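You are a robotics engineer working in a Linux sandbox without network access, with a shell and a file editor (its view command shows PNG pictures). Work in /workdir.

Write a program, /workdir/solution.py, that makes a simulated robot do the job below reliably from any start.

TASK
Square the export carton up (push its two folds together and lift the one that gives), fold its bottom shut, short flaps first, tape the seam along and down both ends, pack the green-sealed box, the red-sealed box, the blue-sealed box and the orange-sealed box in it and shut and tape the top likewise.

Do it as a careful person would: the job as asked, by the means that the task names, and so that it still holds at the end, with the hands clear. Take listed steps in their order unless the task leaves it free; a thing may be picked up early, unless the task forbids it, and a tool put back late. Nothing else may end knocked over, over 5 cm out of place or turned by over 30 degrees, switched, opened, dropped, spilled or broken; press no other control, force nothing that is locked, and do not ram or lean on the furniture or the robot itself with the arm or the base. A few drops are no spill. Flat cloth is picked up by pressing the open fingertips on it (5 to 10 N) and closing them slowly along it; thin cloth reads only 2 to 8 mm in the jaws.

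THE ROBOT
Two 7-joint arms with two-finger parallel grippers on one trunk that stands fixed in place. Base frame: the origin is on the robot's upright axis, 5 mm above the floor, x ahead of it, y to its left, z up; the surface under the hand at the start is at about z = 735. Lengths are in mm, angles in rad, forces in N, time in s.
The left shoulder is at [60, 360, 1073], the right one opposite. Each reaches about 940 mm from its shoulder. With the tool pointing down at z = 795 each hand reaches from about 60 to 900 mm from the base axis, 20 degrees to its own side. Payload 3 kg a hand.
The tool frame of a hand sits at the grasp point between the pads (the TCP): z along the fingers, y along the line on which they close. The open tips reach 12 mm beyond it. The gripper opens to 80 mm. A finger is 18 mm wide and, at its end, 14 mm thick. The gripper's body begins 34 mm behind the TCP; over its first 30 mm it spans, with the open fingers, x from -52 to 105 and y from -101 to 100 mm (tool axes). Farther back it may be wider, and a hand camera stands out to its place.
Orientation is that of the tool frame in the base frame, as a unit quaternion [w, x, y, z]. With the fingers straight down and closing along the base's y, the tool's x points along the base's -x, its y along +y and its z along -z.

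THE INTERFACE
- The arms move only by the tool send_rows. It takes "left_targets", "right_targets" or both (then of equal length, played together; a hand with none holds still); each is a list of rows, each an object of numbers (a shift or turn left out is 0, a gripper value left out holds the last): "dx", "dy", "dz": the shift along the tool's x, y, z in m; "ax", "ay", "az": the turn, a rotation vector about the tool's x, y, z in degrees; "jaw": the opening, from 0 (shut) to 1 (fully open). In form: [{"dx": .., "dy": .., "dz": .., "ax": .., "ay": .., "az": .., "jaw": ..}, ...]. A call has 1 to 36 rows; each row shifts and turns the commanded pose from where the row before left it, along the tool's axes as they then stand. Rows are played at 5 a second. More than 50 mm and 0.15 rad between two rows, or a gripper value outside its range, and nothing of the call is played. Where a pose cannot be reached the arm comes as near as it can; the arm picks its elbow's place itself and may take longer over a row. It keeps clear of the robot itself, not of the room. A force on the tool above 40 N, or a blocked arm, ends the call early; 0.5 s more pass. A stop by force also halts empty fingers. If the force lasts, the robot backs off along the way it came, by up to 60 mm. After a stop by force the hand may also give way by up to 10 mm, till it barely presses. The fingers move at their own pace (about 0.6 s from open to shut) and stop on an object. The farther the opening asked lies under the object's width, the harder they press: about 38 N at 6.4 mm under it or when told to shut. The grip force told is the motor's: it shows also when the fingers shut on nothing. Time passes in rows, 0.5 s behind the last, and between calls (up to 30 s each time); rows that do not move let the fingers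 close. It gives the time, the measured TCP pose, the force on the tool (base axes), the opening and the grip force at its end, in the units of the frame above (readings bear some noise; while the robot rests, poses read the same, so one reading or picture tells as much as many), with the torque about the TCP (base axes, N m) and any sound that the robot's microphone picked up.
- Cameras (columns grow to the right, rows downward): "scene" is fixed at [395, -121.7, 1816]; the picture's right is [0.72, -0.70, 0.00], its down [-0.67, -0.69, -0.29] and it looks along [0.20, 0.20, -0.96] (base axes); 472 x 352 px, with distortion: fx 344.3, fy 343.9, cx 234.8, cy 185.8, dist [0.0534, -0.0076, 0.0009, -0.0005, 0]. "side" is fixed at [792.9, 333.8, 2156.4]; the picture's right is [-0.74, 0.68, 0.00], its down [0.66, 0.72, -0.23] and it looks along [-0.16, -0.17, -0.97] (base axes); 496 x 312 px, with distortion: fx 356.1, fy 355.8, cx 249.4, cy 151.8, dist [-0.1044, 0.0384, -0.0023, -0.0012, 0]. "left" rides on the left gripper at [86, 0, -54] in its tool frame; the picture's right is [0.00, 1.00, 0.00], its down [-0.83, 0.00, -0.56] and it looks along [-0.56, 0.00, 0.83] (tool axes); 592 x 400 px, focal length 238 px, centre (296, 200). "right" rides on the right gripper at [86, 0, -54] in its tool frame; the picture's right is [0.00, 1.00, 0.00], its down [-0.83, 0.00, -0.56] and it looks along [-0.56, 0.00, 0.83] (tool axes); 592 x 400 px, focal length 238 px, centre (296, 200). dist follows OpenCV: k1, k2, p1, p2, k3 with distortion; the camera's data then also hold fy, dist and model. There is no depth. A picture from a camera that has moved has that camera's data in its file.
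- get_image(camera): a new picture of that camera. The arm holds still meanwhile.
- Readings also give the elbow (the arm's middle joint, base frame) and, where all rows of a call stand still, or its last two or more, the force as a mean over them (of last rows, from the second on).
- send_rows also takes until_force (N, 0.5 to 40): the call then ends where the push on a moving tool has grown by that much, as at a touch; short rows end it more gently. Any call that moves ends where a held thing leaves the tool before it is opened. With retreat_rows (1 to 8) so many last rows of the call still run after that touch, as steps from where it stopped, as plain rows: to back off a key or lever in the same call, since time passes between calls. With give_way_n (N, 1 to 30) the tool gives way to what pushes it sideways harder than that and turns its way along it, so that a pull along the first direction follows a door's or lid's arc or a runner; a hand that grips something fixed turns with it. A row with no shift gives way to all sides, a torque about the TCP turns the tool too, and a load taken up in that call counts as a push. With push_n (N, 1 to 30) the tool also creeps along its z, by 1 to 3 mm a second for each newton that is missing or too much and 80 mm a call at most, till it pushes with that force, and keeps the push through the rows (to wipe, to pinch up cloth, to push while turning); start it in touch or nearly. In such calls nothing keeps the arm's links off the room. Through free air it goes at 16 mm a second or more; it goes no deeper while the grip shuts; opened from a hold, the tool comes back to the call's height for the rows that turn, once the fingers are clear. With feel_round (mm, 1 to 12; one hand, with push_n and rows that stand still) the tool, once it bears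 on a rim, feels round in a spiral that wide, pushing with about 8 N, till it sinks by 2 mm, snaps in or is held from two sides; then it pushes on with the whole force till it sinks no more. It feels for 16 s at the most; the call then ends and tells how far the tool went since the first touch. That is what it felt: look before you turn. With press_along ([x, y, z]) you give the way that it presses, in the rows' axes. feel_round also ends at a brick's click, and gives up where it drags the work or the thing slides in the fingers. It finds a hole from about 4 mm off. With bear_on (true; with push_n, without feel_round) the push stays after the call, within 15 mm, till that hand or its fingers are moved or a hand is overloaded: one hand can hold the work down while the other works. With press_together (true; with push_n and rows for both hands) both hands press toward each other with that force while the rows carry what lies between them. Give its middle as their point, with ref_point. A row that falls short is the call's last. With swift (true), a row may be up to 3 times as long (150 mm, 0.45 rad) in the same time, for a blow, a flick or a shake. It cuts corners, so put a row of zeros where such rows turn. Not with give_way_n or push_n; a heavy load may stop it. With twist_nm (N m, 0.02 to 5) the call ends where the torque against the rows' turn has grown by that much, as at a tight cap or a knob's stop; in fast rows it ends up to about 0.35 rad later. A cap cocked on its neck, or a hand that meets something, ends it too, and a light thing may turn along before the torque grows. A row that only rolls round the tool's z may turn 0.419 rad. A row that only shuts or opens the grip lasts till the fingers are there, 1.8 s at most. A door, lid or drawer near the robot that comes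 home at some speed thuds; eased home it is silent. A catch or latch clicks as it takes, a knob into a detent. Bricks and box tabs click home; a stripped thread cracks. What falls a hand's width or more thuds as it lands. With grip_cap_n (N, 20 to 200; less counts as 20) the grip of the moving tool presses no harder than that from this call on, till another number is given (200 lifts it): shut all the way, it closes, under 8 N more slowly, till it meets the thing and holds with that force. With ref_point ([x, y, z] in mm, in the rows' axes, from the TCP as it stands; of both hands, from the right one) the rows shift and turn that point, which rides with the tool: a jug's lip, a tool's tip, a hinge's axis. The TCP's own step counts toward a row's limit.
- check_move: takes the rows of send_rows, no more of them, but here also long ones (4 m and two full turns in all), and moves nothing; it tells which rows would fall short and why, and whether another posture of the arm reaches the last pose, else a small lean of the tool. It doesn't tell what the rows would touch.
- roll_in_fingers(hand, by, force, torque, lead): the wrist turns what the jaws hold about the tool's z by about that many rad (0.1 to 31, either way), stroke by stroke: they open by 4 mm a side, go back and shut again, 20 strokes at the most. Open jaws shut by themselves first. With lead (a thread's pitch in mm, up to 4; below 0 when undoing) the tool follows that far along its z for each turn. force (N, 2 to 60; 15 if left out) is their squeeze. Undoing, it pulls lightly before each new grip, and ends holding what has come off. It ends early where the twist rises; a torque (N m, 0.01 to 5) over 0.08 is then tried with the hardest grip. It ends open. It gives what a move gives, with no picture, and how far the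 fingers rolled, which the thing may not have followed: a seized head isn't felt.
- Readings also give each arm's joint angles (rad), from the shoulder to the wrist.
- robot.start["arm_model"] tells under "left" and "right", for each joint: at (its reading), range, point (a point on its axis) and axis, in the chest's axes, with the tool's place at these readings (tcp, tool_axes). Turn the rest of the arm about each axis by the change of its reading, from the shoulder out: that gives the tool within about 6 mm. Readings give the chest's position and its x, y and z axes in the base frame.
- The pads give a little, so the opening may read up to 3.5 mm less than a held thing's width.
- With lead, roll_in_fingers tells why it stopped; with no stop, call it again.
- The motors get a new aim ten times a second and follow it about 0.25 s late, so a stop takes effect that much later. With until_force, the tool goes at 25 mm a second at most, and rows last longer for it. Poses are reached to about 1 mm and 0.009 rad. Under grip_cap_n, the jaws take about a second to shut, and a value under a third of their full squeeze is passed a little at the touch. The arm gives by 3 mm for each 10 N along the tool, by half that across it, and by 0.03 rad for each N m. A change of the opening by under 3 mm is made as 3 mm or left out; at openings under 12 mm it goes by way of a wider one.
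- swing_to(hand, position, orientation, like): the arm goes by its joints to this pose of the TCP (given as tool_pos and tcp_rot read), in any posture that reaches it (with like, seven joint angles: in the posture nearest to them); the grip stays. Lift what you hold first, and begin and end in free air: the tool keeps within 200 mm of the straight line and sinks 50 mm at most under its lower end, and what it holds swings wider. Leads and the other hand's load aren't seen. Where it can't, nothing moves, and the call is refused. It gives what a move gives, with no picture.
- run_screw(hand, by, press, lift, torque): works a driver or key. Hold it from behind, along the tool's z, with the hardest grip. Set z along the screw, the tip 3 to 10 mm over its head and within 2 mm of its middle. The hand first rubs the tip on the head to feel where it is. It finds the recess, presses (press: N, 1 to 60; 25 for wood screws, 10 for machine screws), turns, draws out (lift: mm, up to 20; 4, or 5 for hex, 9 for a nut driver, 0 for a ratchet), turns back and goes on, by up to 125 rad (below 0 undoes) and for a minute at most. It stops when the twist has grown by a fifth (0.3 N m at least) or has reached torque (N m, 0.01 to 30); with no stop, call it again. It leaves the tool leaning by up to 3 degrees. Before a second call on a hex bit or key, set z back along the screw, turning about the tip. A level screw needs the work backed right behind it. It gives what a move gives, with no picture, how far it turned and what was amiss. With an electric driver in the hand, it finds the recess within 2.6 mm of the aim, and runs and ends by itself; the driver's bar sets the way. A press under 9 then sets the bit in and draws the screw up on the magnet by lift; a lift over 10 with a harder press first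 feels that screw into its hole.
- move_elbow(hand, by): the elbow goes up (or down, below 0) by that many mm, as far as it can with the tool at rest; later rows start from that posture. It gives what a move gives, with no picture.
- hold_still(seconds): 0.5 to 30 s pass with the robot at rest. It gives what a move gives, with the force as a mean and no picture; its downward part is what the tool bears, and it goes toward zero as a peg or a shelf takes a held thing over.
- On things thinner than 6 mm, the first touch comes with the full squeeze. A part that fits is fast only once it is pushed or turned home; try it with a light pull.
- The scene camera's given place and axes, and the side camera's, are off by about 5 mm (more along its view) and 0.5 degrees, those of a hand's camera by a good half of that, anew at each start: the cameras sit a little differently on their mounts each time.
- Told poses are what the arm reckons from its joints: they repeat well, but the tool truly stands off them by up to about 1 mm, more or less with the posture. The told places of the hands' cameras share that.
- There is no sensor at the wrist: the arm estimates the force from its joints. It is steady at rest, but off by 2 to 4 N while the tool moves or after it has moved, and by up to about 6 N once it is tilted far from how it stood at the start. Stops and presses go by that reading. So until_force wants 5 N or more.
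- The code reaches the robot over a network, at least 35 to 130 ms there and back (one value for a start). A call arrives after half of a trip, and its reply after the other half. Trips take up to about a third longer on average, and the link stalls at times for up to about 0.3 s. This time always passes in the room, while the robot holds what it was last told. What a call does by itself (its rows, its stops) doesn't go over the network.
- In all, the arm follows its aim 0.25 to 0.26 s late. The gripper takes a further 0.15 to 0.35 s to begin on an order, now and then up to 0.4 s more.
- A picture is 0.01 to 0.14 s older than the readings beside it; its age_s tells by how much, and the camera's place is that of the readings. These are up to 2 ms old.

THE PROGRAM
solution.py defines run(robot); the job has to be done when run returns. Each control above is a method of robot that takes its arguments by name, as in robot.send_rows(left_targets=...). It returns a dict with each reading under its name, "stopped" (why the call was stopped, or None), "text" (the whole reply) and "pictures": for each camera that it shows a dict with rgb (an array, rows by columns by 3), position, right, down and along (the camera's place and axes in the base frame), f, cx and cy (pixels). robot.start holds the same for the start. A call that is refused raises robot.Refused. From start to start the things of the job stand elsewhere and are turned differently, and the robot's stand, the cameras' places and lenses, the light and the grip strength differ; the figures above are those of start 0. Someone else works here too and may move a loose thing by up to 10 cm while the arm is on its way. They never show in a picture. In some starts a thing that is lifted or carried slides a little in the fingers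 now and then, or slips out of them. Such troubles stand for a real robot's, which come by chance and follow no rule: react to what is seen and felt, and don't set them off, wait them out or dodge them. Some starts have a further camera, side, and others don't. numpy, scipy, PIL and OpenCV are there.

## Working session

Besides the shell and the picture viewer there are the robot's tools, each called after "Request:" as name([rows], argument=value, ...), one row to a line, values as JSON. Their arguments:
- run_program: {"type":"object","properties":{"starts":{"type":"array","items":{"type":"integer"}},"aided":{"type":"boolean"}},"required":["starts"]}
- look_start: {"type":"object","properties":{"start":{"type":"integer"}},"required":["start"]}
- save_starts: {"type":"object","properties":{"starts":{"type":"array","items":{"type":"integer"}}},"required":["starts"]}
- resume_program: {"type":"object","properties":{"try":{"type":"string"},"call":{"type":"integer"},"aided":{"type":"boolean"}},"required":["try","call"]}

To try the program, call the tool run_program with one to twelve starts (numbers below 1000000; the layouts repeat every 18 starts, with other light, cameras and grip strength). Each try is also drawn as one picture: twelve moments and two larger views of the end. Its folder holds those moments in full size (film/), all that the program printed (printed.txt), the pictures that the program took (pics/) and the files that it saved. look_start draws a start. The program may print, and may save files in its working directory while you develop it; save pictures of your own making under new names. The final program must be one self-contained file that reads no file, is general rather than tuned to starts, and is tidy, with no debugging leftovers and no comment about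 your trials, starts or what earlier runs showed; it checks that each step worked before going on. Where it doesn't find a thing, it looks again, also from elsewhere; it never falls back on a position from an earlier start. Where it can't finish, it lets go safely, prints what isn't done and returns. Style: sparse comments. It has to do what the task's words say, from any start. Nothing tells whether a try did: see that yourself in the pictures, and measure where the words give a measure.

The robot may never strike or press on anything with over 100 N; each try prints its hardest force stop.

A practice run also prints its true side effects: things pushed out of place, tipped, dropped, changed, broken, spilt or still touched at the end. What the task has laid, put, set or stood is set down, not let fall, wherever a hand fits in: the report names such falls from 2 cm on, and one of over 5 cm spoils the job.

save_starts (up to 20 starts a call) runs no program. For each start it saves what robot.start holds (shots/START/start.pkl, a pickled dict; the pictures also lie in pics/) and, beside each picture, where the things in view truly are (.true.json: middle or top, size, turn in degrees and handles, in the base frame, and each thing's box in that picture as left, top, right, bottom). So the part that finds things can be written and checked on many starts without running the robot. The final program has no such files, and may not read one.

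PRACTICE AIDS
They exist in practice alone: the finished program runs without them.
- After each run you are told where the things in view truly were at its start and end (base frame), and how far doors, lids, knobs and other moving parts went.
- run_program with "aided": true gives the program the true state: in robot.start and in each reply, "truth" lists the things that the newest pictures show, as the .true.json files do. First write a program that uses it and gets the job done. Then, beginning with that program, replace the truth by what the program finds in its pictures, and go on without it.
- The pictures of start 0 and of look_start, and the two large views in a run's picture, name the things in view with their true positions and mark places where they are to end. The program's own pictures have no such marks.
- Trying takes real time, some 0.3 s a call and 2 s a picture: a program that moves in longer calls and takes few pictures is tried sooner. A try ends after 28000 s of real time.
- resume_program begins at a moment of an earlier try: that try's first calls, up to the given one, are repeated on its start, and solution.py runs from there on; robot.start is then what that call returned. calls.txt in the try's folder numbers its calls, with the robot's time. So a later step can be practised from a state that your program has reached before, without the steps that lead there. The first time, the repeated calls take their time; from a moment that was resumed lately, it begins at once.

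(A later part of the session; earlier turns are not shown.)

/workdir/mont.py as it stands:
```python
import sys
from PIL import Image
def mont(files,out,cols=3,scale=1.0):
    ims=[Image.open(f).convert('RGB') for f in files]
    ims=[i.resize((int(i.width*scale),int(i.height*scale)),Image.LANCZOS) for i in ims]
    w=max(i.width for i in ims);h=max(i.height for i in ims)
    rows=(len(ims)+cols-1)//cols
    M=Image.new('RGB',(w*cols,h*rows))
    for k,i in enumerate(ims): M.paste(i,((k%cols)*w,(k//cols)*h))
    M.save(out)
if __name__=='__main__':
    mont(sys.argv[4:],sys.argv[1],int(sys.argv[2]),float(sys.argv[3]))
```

View /workdir/v/a.png

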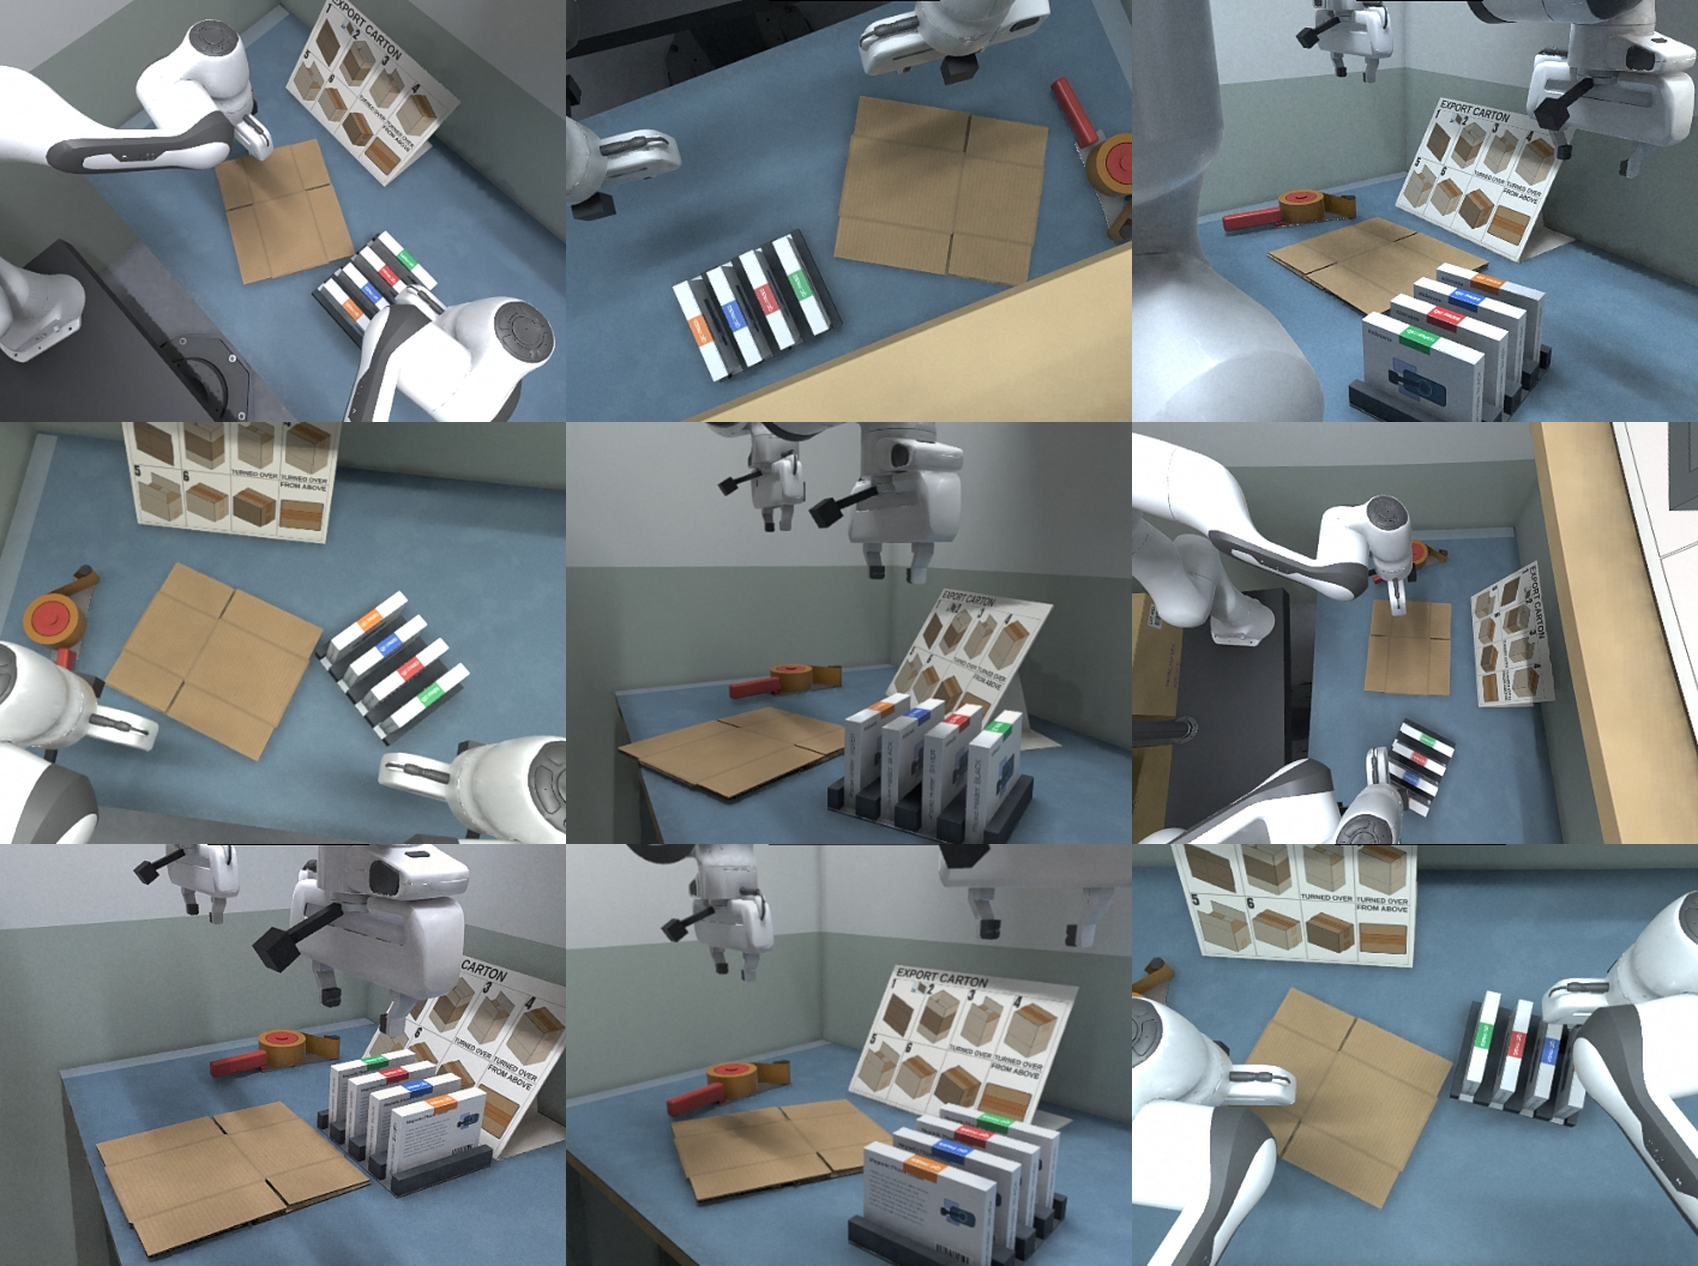

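View /workdir/v/b.png

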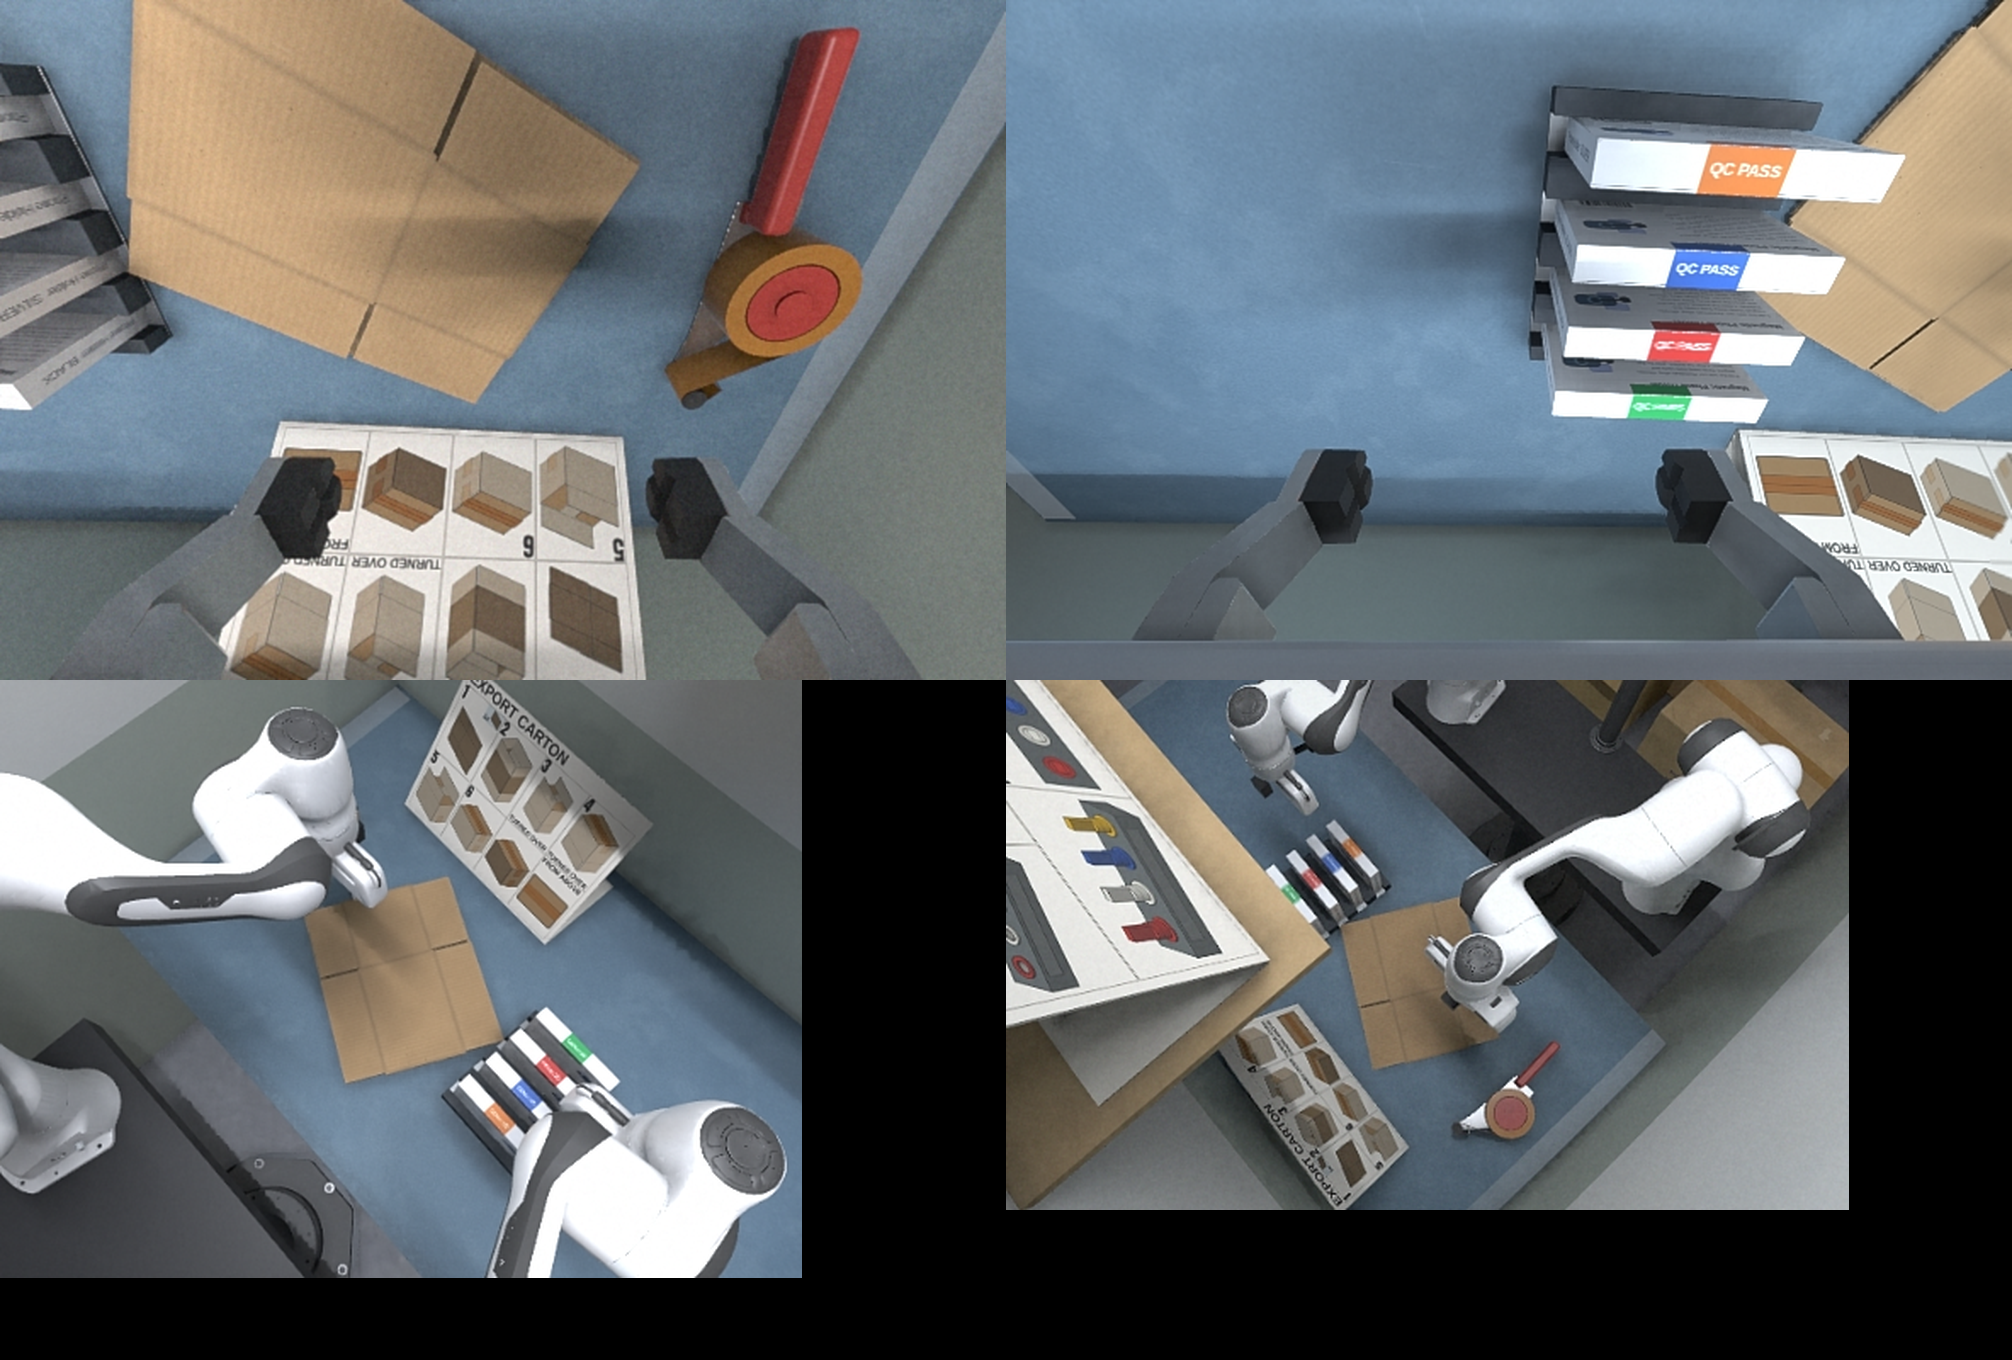

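```bash
cd /workdir; python3 mont.py v/a.png 3 1.2 shots/{9,10,11,12,13,14,15,16,17}/pics/000_scene.png; python3 -c "import mujoco; print(mujoco.__version__)"; python3 -c "
import json,glob
for s in (0,6):
    th={}
    for f in glob.glob(f'shots/{s}/pics/*.true.json'):
        for t in json.load(open(f))['things']: th[t['name']]=t
    for n in sorted(th): print(th[n])
"; python3 mont.py v/b.png 4 0.8 shots/{1,2,3,4,5,6,7,8,9,10,11,12,13,14,15,16}/pics/000_left.png
```

```text
3.10.0
{'name': 'blue-sealed box', 'centre': [620.0, -177.0, 802.0], 'size': [165.0, 25.0, 126.0], 'yaw': 87.0, 'tilt': 0, 'foot_top_z': [739.0, 865.0], 'box': [0, 106, 54, 140]}
{'name': 'export carton back bottom flap', 'centre': [510.0, 131.0, 746.0], 'handles': [[467.0, 115.0, 746.0]], 'moves': 'turns', 'axis': [-0.48, -0.88, 0.0], 'pivot': [543.0, 112.0, 746.0], 'now': 0.0, 'shut_open': [90.0, 0.0], 'box': [97, 0, 280, 91]}
{'name': 'export carton back wall', 'centre': [609.0, 76.0, 746.0], 'moves': 'turns', 'axis': [-0.88, 0.48, 0.0], 'pivot': [559.0, -16.0, 744.0], 'now': 178.0, 'shut_open': [90.0, 0.0], 'box': [75, 0, 258, 179]}
{'name': 'export carton front bottom flap', 'centre': [582.0, 262.0, 737.0], 'handles': [[572.0, 306.0, 737.0]], 'moves': 'turns', 'axis': [0.48, 0.88, 0.0], 'pivot': [616.0, 243.0, 737.0], 'now': 0.0, 'shut_open': [90.0, 0.0], 'box': [255, 30, 377, 97]}
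{'name': 'export carton front top flap', 'centre': [781.0, 152.0, 737.0], 'handles': [[808.0, 138.0, 737.0]], 'moves': 'turns', 'axis': [-0.48, -0.88, 0.0], 'pivot': [748.0, 170.0, 737.0], 'now': 0.0, 'shut_open': [90.0, 0.0], 'box': [205, 178, 222, 209]}
{'name': 'export carton inside', 'top': [621.0, 240.0, 813.0], 'size': [198.0, 138.0], 'yaw': -119.0}
{'name': 'export carton left bottom flap', 'centre': [600.0, 286.0, 743.0], 'handles': [[562.0, 280.0, 744.0]], 'moves': 'turns', 'axis': [-0.48, -0.88, 0.03], 'pivot': [633.0, 268.0, 743.0], 'now': 0.0, 'shut_open': [90.0, 0.0], 'box': [258, 36, 377, 144]}
{'name': 'export carton left top flap', 'centre': [793.0, 180.0, 743.0], 'handles': [[819.0, 166.0, 743.0]], 'moves': 'turns', 'axis': [0.48, 0.88, -0.03], 'pivot': [759.0, 199.0, 743.0], 'now': 0.0, 'shut_open': [90.0, 0.0], 'box': [208, 178, 298, 237]}
{'name': 'export carton left wall', 'centre': [696.0, 233.0, 743.0], 'moves': 'turns', 'axis': [-0.88, 0.48, 0.0], 'pivot': [660.0, 168.0, 744.0], 'now': 2.0, 'shut_open': [90.0, 0.0], 'box': [220, 95, 346, 211]}
{'name': 'export carton right bottom flap', 'centre': [499.0, 102.0, 739.0], 'handles': [[484.0, 138.0, 739.0]], 'moves': 'turns', 'axis': [0.48, 0.88, -0.03], 'pivot': [532.0, 84.0, 739.0], 'now': -0.0, 'shut_open': [90.0, 0.0]}
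{'name': 'export carton right wall', 'centre': [595.0, 49.0, 739.0], 'moves': 'turns', 'axis': [-0.88, 0.48, 0.0], 'pivot': [631.0, 115.0, 738.0], 'now': 2.0, 'shut_open': [90.0, 0.0]}
{'name': 'green-sealed box', 'centre': [736.0, -183.0, 802.0], 'size': [165.0, 25.0, 126.0], 'yaw': 87.0, 'tilt': 0, 'foot_top_z': [739.0, 865.0], 'box': [0, 181, 89, 241]}
{'name': 'orange-sealed box', 'centre': [562.0, -172.0, 802.0], 'size': [165.0, 25.0, 126.0], 'yaw': 87.0, 'tilt': 0, 'foot_top_z': [739.0, 865.0], 'box': [0, 56, 33, 83]}
{'name': 'red tape gun', 'centre': [667.0, 492.0, 764.0], 'size': [307.0, 125.0, 58.0], 'yaw': 3.0, 'tilt': 0, 'foot_top_z': [735.0, 793.0], 'handles': [[574.0, 470.0, 764.0]], 'box': [391, 16, 508, 241]}
{'name': 'red-sealed box', 'centre': [678.0, -178.0, 802.0], 'size': [165.0, 25.0, 126.0], 'yaw': 87.0, 'tilt': 0, 'foot_top_z': [739.0, 865.0], 'box': [0, 146, 74, 199]}
{'name': 'ribbed foam stand', 'centre': [649.0, -178.0, 752.0], 'size': [190.0, 236.0, 34.0], 'yaw': 87.0, 'tilt': 0, 'foot_top_z': [735.0, 769.0], 'box': [0, 37, 102, 209]}
{'name': 'blue-sealed box', 'centre': [831.0, -49.0, 811.0], 'size': [165.0, 25.0, 126.0], 'yaw': 176.0, 'tilt': 0, 'foot_top_z': [747.0, 874.0], 'box': [94, 169, 151, 274]}
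{'name': 'export carton back bottom flap', 'centre': [484.0, 196.0, 754.0], 'handles': [[451.0, 228.0, 754.0]], 'moves': 'turns', 'axis': [-1.0, 0.06, 0.0], 'pivot': [482.0, 158.0, 754.0], 'now': 0.0, 'shut_open': [90.0, 0.0], 'box': [218, 0, 274, 80]}
{'name': 'export carton back top flap', 'centre': [471.0, -31.0, 754.0], 'handles': [[469.0, -61.0, 754.0]], 'moves': 'turns', 'axis': [1.0, -0.06, 0.0], 'pivot': [473.0, 7.0, 754.0], 'now': 0.0, 'shut_open': [90.0, 0.0], 'box': [51, 0, 128, 71]}
{'name': 'export carton back wall', 'centre': [477.0, 82.0, 754.0], 'moves': 'turns', 'axis': [0.06, 1.0, 0.0], 'pivot': [372.0, 88.0, 752.0], 'now': 178.0, 'shut_open': [90.0, 0.0], 'box': [107, 0, 227, 80]}
{'name': 'export carton front bottom flap', 'centre': [633.0, 187.0, 745.0], 'handles': [[669.0, 215.0, 745.0]], 'moves': 'turns', 'axis': [1.0, -0.06, 0.0], 'pivot': [631.0, 149.0, 745.0], 'now': 0.0, 'shut_open': [90.0, 0.0], 'box': [227, 77, 274, 163]}
{'name': 'export carton front top flap', 'centre': [620.0, -40.0, 745.0], 'handles': [[619.0, -70.0, 745.0]], 'moves': 'turns', 'axis': [-1.0, 0.06, 0.0], 'pivot': [623.0, -2.0, 745.0], 'now': 0.0, 'shut_open': [90.0, 0.0], 'box': [84, 69, 132, 152]}
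{'name': 'export carton inside', 'top': [631.0, 143.0, 822.0], 'size': [198.0, 138.0], 'yaw': 177.0}
{'name': 'export carton left bottom flap', 'centre': [663.0, 182.0, 752.0], 'handles': [[641.0, 213.0, 753.0]], 'moves': 'turns', 'axis': [-1.0, 0.06, 0.03], 'pivot': [661.0, 144.0, 752.0], 'now': 0.0, 'shut_open': [90.0, 0.0], 'box': [224, 81, 272, 164]}
{'name': 'export carton left top flap', 'centre': [651.0, -38.0, 752.0], 'handles': [[649.0, -67.0, 752.0]], 'moves': 'turns', 'axis': [1.0, -0.06, -0.03], 'pivot': [653.0, 0.0, 752.0], 'now': 0.0, 'shut_open': [90.0, 0.0], 'box': [83, 73, 158, 158]}
{'name': 'export carton left wall', 'centre': [657.0, 72.0, 752.0], 'moves': 'turns', 'axis': [0.06, 1.0, 0.0], 'pivot': [582.0, 76.0, 753.0], 'now': 2.0, 'shut_open': [90.0, 0.0], 'box': [132, 74, 234, 164]}
{'name': 'export carton right top flap', 'centre': [441.0, -26.0, 748.0], 'handles': [[439.0, -55.0, 748.0]], 'moves': 'turns', 'axis': [-1.0, 0.06, 0.03], 'pivot': [443.0, 12.0, 748.0], 'now': -0.0, 'shut_open': [90.0, 0.0]}
{'name': 'export carton right wall', 'centre': [447.0, 84.0, 748.0], 'moves': 'turns', 'axis': [0.06, 1.0, 0.0], 'pivot': [522.0, 80.0, 747.0], 'now': 2.0, 'shut_open': [90.0, 0.0]}
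{'name': 'green-sealed box', 'centre': [840.0, 66.0, 811.0], 'size': [165.0, 25.0, 126.0], 'yaw': 176.0, 'tilt': 0, 'foot_top_z': [747.0, 874.0], 'box': [169, 172, 214, 266]}
{'name': 'orange-sealed box', 'centre': [825.0, -107.0, 811.0], 'size': [165.0, 25.0, 126.0], 'yaw': 176.0, 'tilt': 0, 'foot_top_z': [747.0, 874.0], 'box': [55, 166, 120, 272]}
{'name': 'red tape gun', 'centre': [819.0, 391.0, 772.0], 'size': [307.0, 125.0, 58.0], 'yaw': -1.0, 'tilt': 0, 'foot_top_z': [743.0, 801.0], 'handles': [[725.0, 376.0, 772.0]], 'box': [322, 129, 389, 263]}
{'name': 'red-sealed box', 'centre': [834.0, 9.0, 811.0], 'size': [165.0, 25.0, 126.0], 'yaw': 176.0, 'tilt': 0, 'foot_top_z': [747.0, 874.0], 'box': [131, 170, 181, 274]}
```

View /workdir/v/a.png

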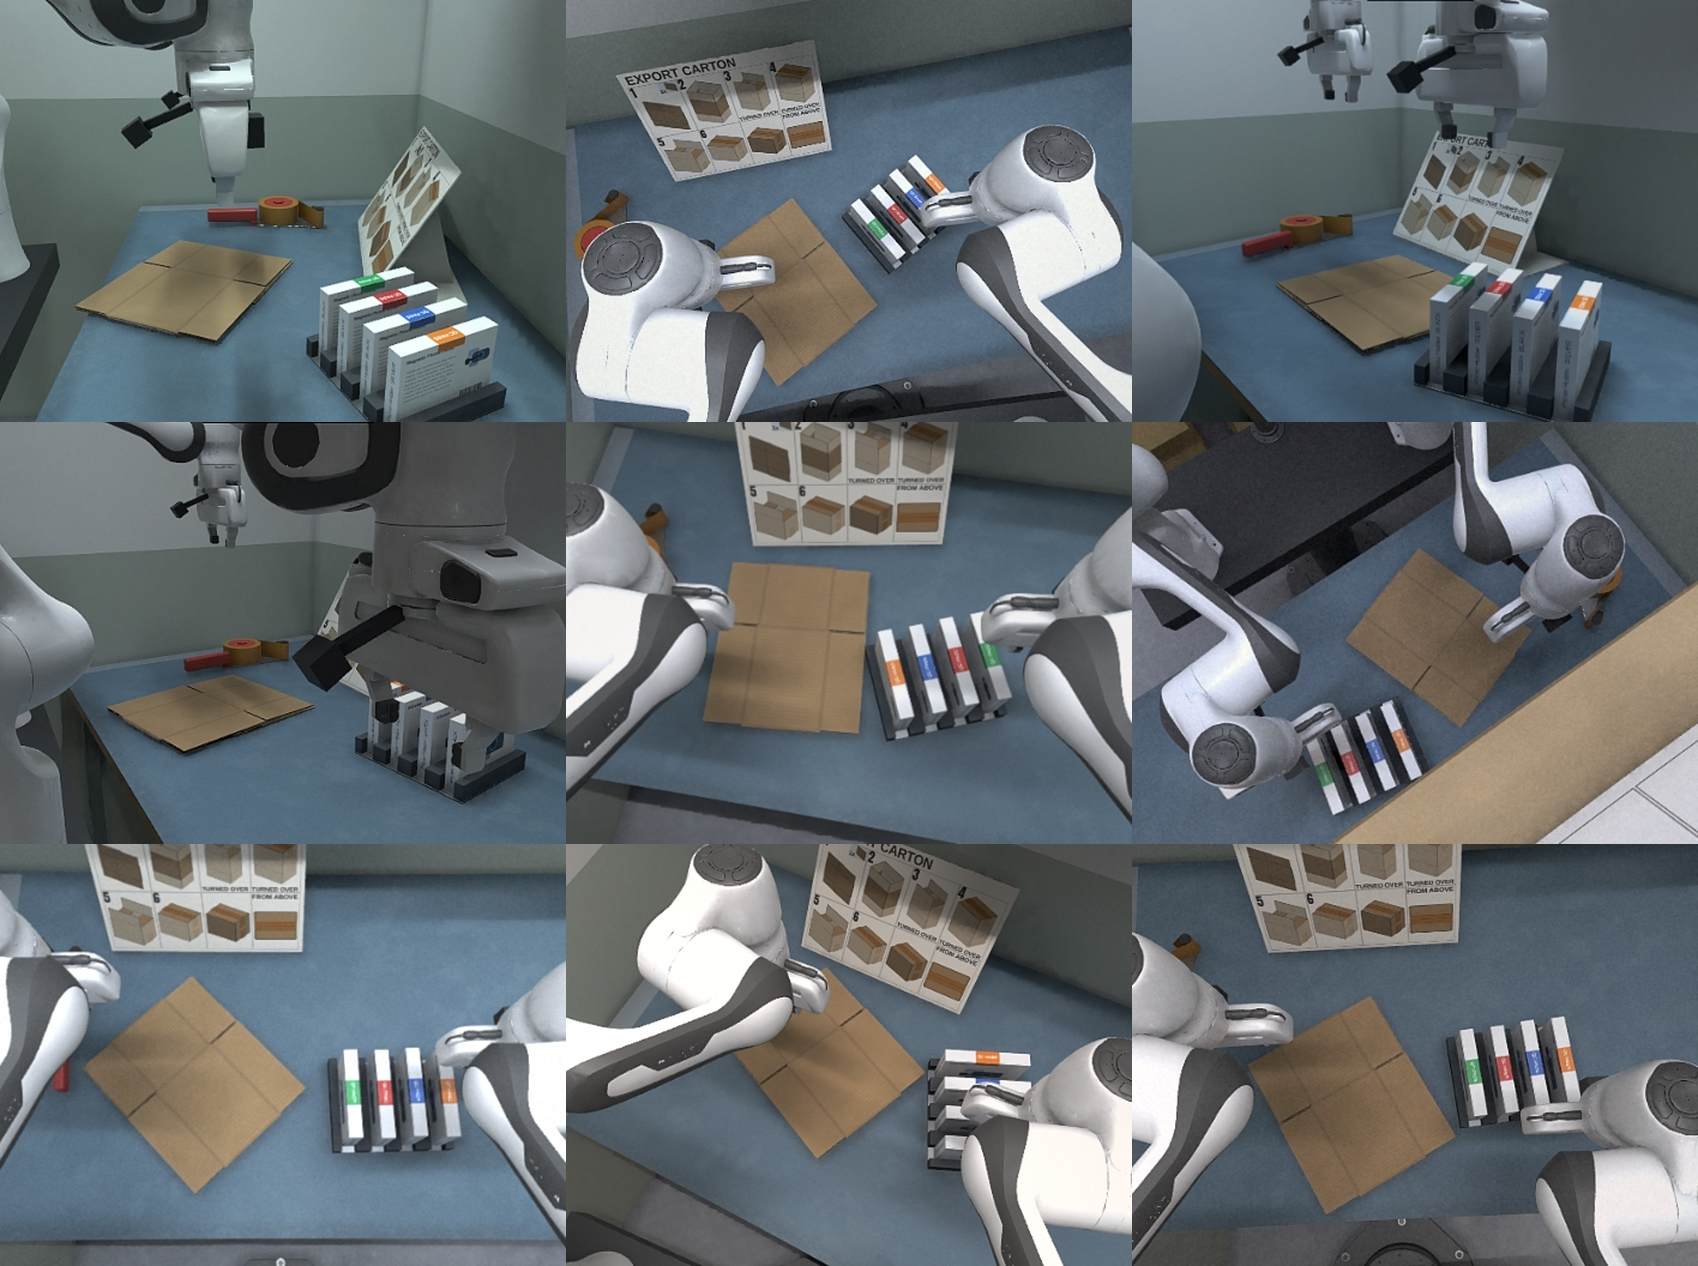

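View /workdir/v/b.png

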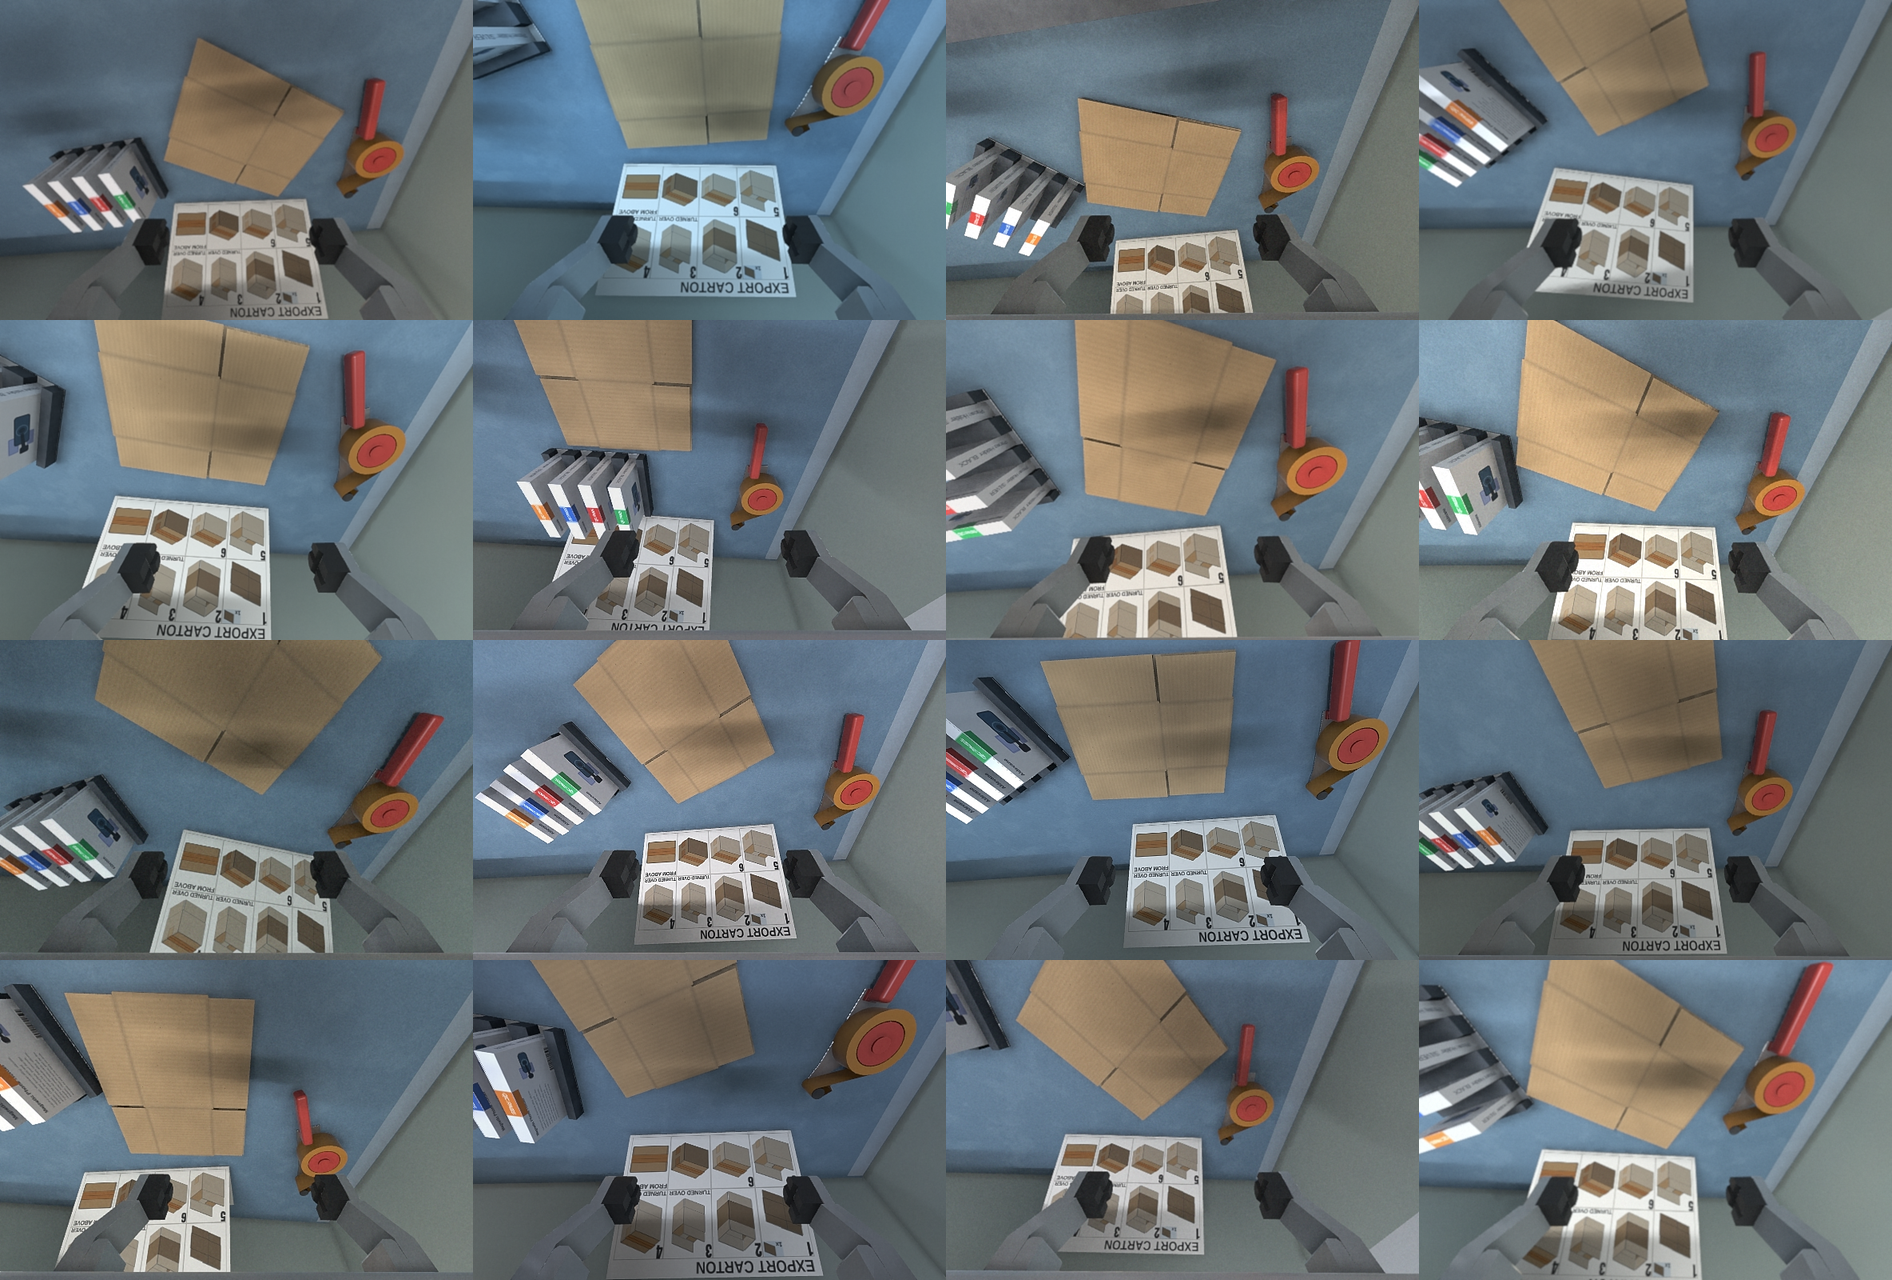

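```bash
cd /workdir; mkdir -p dev; cat > dev/lib0.py <<'E'
import numpy as np, cv2, json, pickle
from scipy.spatial.transform import Rotation as Rot
np.set_printoptions(precision=1,suppress=True,linewidth=200)
A=lambda *v: np.array(v,float)
def unit(v):
    v=np.asarray(v,float); return v/np.linalg.norm(v)
def rot(axis,deg): return Rot.from_rotvec(unit(axis)*np.radians(deg)).as_matrix()
X,Y,Z=np.eye(3)
DOWN=np.diag([-1.,1,-1])
def quat(q): return Rot.from_quat([q[1],q[2],q[3],q[0]]).as_matrix()
def frame(z,x=None,y=None):
    z=unit(z)
    if x is not None:
        x=unit(x-z*(z@x)); y=np.cross(z,x)
    else:
        y=unit(y-z*(z@y)); x=np.cross(y,z)
    return np.c_[x,y,z]
class Bot:
    def __init__(s,robot):
        s.r=robot; s.last=robot.start; s.cmd={}; s.jaw={}
        s.sync()
    def pose(s,h): return np.array(s.last[h+'_tool_pos'],float),quat(s.last[h+'_tcp_rot'])
    def force(s,h): return np.array(s.last[h+'_force'],float)
    def sync(s):
        for h in('left','right'): s.cmd[h]=s.pose(h)
    def rows(s,h,poses):
        p,R=s.cmd[h]; out=[]
        for w in poses:
            d=R.T@(w[0]-p)/1000; a=np.degrees(Rot.from_matrix(R.T@w[1]).as_rotvec())
            r=dict(dx=d[0],dy=d[1],dz=d[2],ax=a[0],ay=a[1],az=a[2])
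            if len(w)>2 and w[2] is not None: r['jaw']=w[2]/80
            out.append({k:float(v) for k,v in r.items()}); p,R=w[0],w[1]
        return out
    def move(s,left=None,right=None,step=35,turn=7,say=True,**kw):
        ways={h:(w if isinstance(w,list) else [w]) for h,w in(('left',left),('right',right)) if w is not None}
        n=max(len(w) for w in ways.values())
        cur={h:s.cmd[h] for h in ways}; path={h:[] for h in ways}
        for i in range(n):
            tg={}
            k=1
            for h,w in ways.items():
                t=w[min(i,len(w)-1)]
                p=cur[h][0] if t[0] is None else np.asarray(t[0],float); R=cur[h][1] if t[1] is None else t[1]
                rv=Rot.from_matrix(cur[h][1].T@R).as_rotvec()
                tg[h]=(p,R,rv,t[2] if len(t)>2 else None)
                k=max(k,int(np.ceil(np.linalg.norm(p-cur[h][0])/step-1e-6)),int(np.ceil(np.degrees(np.linalg.norm(rv))/turn-1e-6)))
            for h,(p,R,rv,j) in tg.items():
                for m in range(1,k+1):
                    path[h].append((cur[h][0]+(p-cur[h][0])*m/k,cur[h][1]@Rot.from_rotvec(rv*m/k).as_matrix(),j))
                cur[h]=(p,R)
        N=len(next(iter(path.values())))
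        for i in range(0,N,36):
            a={h+'_targets':s.rows(h,path[h][i:i+36]) for h in path}
            s.last=s.r.send_rows(**a,**kw)
            for h in path: s.cmd[h]=path[h][min(i+36,N)-1][:2]
            if say:
                print('t',s.last['time_s'],' | '.join(f"{h[0]} p{s.pose(h)[0]} e{s.pose(h)[0]-s.cmd[h][0]} r{np.degrees(Rot.from_matrix(s.pose(h)[1]@s.cmd[h][1].T).as_rotvec())} F{s.force(h)} w{s.last[h+'_gripper_width']}" for h in path),s.last['stopped'] or '')
            if s.last['stopped']:
                s.sync(); break
        return s.last
E
cat dev/lib0.py > solution.py; cat >> solution.py <<'E'
CAM=A(86,0,-54); CAL=unit(A(-.56,0,.83))
def view(target,direction,dist,xhint):
    d=unit(direction); 
    y=unit(np.cross(d,xhint)); R=frame(d,y=y)@rot(Y,np.degrees(np.arcsin(.56)))
    return (np.asarray(target)-d*dist-R@CAM,R)
def run(robot):
    b=Bot(robot)
    print(robot.start.keys())
    r=b.move(left=view(A(975,300,870),A(1,0,-.75),260,-X))
    print(r['text']); print(r.keys()); print(r['pictures'].keys())
    r=robot.get_image(camera='left'); print(r['text']); print(r.keys()); print(r.get('truth'))
    g=A(790,450,765)
    b.move(left=(A(650,400,1000),DOWN))
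    b.move(left=view(A(700,480,765),A(0,0,-1),230,-X)); robot.get_image(camera='left')
    b.move(left=view(g,A(0,0,-1),160,-X)); robot.get_image(camera='left')
    b.move(left=view(g,A(0,1,-1),190,-Y)); robot.get_image(camera='left')
    b.move(left=view(g,A(0.5,1,-.8),190,A(-.5,-1,0))); robot.get_image(camera='left')
    b.move(left=view(g,A(1,0,-1),200,-X)); robot.get_image(camera='left')
    b.move(left=view(g,A(0,-1,-1),190,Y)); robot.get_image(camera='left')
    b.move(left=view(A(600,470,765),A(0,-1,-1),190,Y)); robot.get_image(camera='left')
    b.move(left=(A(650,400,950),DOWN))
    b.move(left=view(A(600,470,765),A(0,1,-1),190,-Y)); robot.get_image(camera='left')
    b.move(left=view(A(590,350,740),A(.88,-.48,-.7),150,A(-.88,.48,0))); robot.get_image(camera='left')
    b.move(left=view(A(440,60,740),A(.88,-.48,-.7),150,A(-.88,.48,0))); r=robot.get_image(camera='left')
    print(robot.check_move(left_targets=[dict(dx=0.1,ay=-60),dict(dx=-1.)])['text'])
    print(robot.hold_still(seconds=1)['text'])
E
```

```text
(no output)
```

Request:
run_program(starts=[0], aided=true)

```text
start 0: the program ran to its end; ended at 38 s after 26 calls; force stops 0; side effects: none; picture: runs/002_start0/film.png
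truly, at the start (base frame, mm): green-sealed box middle [736.0, -183.0, 802.0], turned 87.0 degrees; export carton inside top [621.0, 240.0, 813.0], turned -119.0 degrees; red-sealed box middle [678.0, -178.0, 802.0], turned 87.0 degrees; blue-sealed box middle [620.0, -177.0, 802.0], turned 87.0 degrees; orange-sealed box middle [562.0, -172.0, 802.0], turned 87.0 degrees; export carton left bottom flap middle [600.0, 286.0, 743.0], turned to 0.0 degrees (shut 90.0, open 0.0); export carton front bottom flap middle [582.0, 262.0, 737.0], turned to 0.0 degrees (shut 90.0, open 0.0); export carton left wall middle [696.0, 233.0, 743.0], turned to 2.0 degrees (shut 90.0, open 0.0); ribbed foam stand middle [649.0, -178.0, 752.0], turned 87.0 degrees; export carton back bottom flap middle [510.0, 131.0, 746.0], turned to 0.0 degrees (shut 90.0, open 0.0); export carton back wall middle [609.0, 76.0, 746.0], turned to 178.0 degrees (shut 90.0, open 0.0); export carton left top flap middle [793.0, 180.0, 743.0], turned to 0.0 degrees (shut 90.0, open 0.0); export carton front top flap middle [781.0, 152.0, 737.0], turned to 0.0 degrees (shut 90.0, open 0.0); export carton right bottom flap middle [499.0, 102.0, 739.0], turned to -0.0 degrees (shut 90.0, open 0.0); export carton right wall middle [595.0, 49.0, 739.0], turned to 2.0 degrees (shut 90.0, open 0.0); red tape gun middle [667.0, 492.0, 764.0], turned 3.0 degrees
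truly, at the end (base frame, mm): green-sealed box middle [736.0, -183.0, 802.0], turned 87.0 degrees; export carton inside top [621.0, 240.0, 813.0], turned -119.0 degrees; red-sealed box middle [678.0, -178.0, 802.0], turned 87.0 degrees; blue-sealed box middle [620.0, -177.0, 802.0], turned 87.0 degrees; orange-sealed box middle [562.0, -172.0, 802.0], turned 87.0 degrees; export carton right bottom flap middle [499.0, 102.0, 739.0], turned to -0.0 degrees (shut 90.0, open 0.0); export carton back bottom flap middle [510.0, 131.0, 746.0], turned to 0.0 degrees (shut 90.0, open 0.0); export carton right wall middle [595.0, 49.0, 739.0], turned to 2.0 degrees (shut 90.0, open 0.0); export carton back wall middle [609.0, 76.0, 746.0], turned to 178.0 degrees (shut 90.0, open 0.0); ribbed foam stand middle [649.0, -178.0, 752.0], turned 87.0 degrees; export carton front bottom flap middle [582.0, 262.0, 737.0], turned to 0.0 degrees (shut 90.0, open 0.0); export carton left bottom flap middle [600.0, 286.0, 743.0], turned to 0.0 degrees (shut 90.0, open 0.0); export carton back top flap middle [709.0, 21.0, 746.0], turned to 0.0 degrees (shut 90.0, open 0.0); export carton left wall middle [696.0, 233.0, 743.0], turned to 2.0 degrees (shut 90.0, open 0.0)
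truly, parts that move: export carton left bottom flap turns from 90 (shut) to 0 (open) degrees: 0 at the start, 0 to 0 on the way, 0 at the end; export carton front bottom flap turns from 90 (shut) to 0 (open) degrees: 0 at the start, 0 to 0 on the way, 0 at the end; export carton left wall turns from 90 (shut) to 0 (open) degrees: 2 at the start, 2 to 2 on the way, 2 at the end; export carton back bottom flap turns from 90 (shut) to 0 (open) degrees: 0 at the start, 0 to 0 on the way, 0 at the end; export carton back wall turns from 90 (shut) to 0 (open) degrees: 178 at the start, 178 to 178 on the way, 178 at the end; export carton left top flap turns from 90 (shut) to 0 (open) degrees: 0 at the start, 0 to 0 on the way, 0 at the end; export carton front top flap turns from 90 (shut) to 0 (open) degrees: 0 at the start, 0 to 0 on the way, 0 at the end; export carton right bottom flap turns from 90 (shut) to 0 (open) degrees: -0 at the start, -0 to -0 on the way, -0 at the end
.0, 'shut_open': [90.0, 0.0]}, {'name': 'export carton back top flap', 'centre': [709.0, 21.0, 746.0], 'handles': [[735.0, 6.0, 746.0]], 'moves': 'turns', 'axis': [0.48, 0.88, 0.0], 'pivot': [676.0, 39.0, 746.0], 'now': 0.0, 'shut_open': [90.0, 0.0]}, {'name': 'export carton back wall', 'centre': [609.0, 76.0, 746.0], 'moves': 'turns', 'axis': [-0.88, 0.48, 0.0], 'pivot': [559.0, -16.0, 744.0], 'now': 178.0, 'shut_open': [90.0, 0.0]}]
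t 5.0 l p[ 650.1  399.3 1000.3] e[ 0.1 -0.7  0.3] r[-0.   0.2 -0.1] F[-0.6  0.8  0.2] w80.0 
t 7.1 l p[734.2 474.3 907.8] e[-6.8 -5.7  5.7] r[-0.1 -2.1  0. ] F[ 0.4 -0.6  0.8] w80.0 
t 8.1 l p[734.8 473.5 908.1] e[-96.2  23.5  76. ] r[-0.1 -2.3  0. ] F[ 0.4 -0.8  0.8] w80.0 
t 11.8 l p[693.  434.1 936.4] e[-97.   23.8  73.7] r[ 0.1 -2.4  0. ] F[ 1.3 -0.3 -0.4] w80.0 
t 13.4 l p[668.6 424.1 928. ] e[-96.8  23.4  73.1] r[-0.2 -2.5 -0.2] F[0.9 0.2 2.1] w80.0 
t 16.2 l p[645.9 473.9 941.9] e[-97.4  23.9  72.2] r[-0.2 -2.5  0.1] F[-0.3 -0.4  0.8] w80.0 
t 19.4 l p[692.3 513.8 935.9] e[-97.7  24.1  73.2] r[ 0.2 -2.2  0. ] F[ 0.4 -1.2  0.6] w80.0 
t 21.3 l p[502.6 533.5 928.4] e[-97.4  23.8  65.7] r[ 0.1 -2.5  0.2] F[-1.  -1.8  0.4] w80.0 
t 25.4 l p[ 548.5  425.  1017.9] e[-101.5   25.    67.9] r[ 0.  -2.4 -0. ] F[0.6 0.3 0.3] w80.0 
t 28.5 l p[502.5 455.  929.4] e[-97.5  24.7  66.7] r[ 0.2 -2.4  0. ] F[ 0.5 -0.4  1.5] w80.0 
t 32.5 l p[473.5 385.8 871.6] e[-96.   24.6  65.3] r[ 0.1 -2.4 -0.1] F[-1.6 -0.8  0.5] w80.0 
t 35.9 l p[325.2  95.5 864.4] e[-94.3  24.3  58.1] r[ 0.3 -2.4  0.3] F[ 0.6 -0.2  0.8] w80.0 
left hand would fall short: row 1, 2 (row 1: the arm would meet the robot's body; short by 67.0 mm and 0.698 rad; another posture of the arm reaches the last pose)
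time_s: 37.6
left_tool_pos: [325.0, 95.7, 864.6]
left_tcp_rot: [0.196, 0.243, 0.949, -0.039]
left_force: [0.1, -0.7, 1.2]
left_mean force: [0.18, -0.57, 1.18]
left_torque: [0.14, 0.13, -0.01]
left_gripper_width: 80.0
left_grip_force: 0.1
left_joint angles: [1.873, 0.204, -0.922, 2.515, 2.878, -0.157, -2.4]
left_elbow: [89.0, 232.9, 1371.9]
right_tool_pos: [606.2, -298.3, 1036.9]
right_tcp_rot: [0.0, 0.0, 1.0, 0.0]
right_force: [2.4, -1.5, -0.7]
right_mean force: [2.59, -1.63, -0.61]
right_torque: [0.17, 0.11, 0.01]
right_gripper_width: 80.0
right_grip_force: 0.0
right_joint angles: [0.08, 0.04, 0.033, 2.112, -0.002, 0.99, 0.113]
right_elbow: [153.9, -350.2, 1385.1]
chest position: [-0.1, -0.1, 1073.0]
chest axes: [[1.0, 0.0, 0.0], [0.0, 1.0, 0.0], [0.0, 0.0, 1.0]]
```

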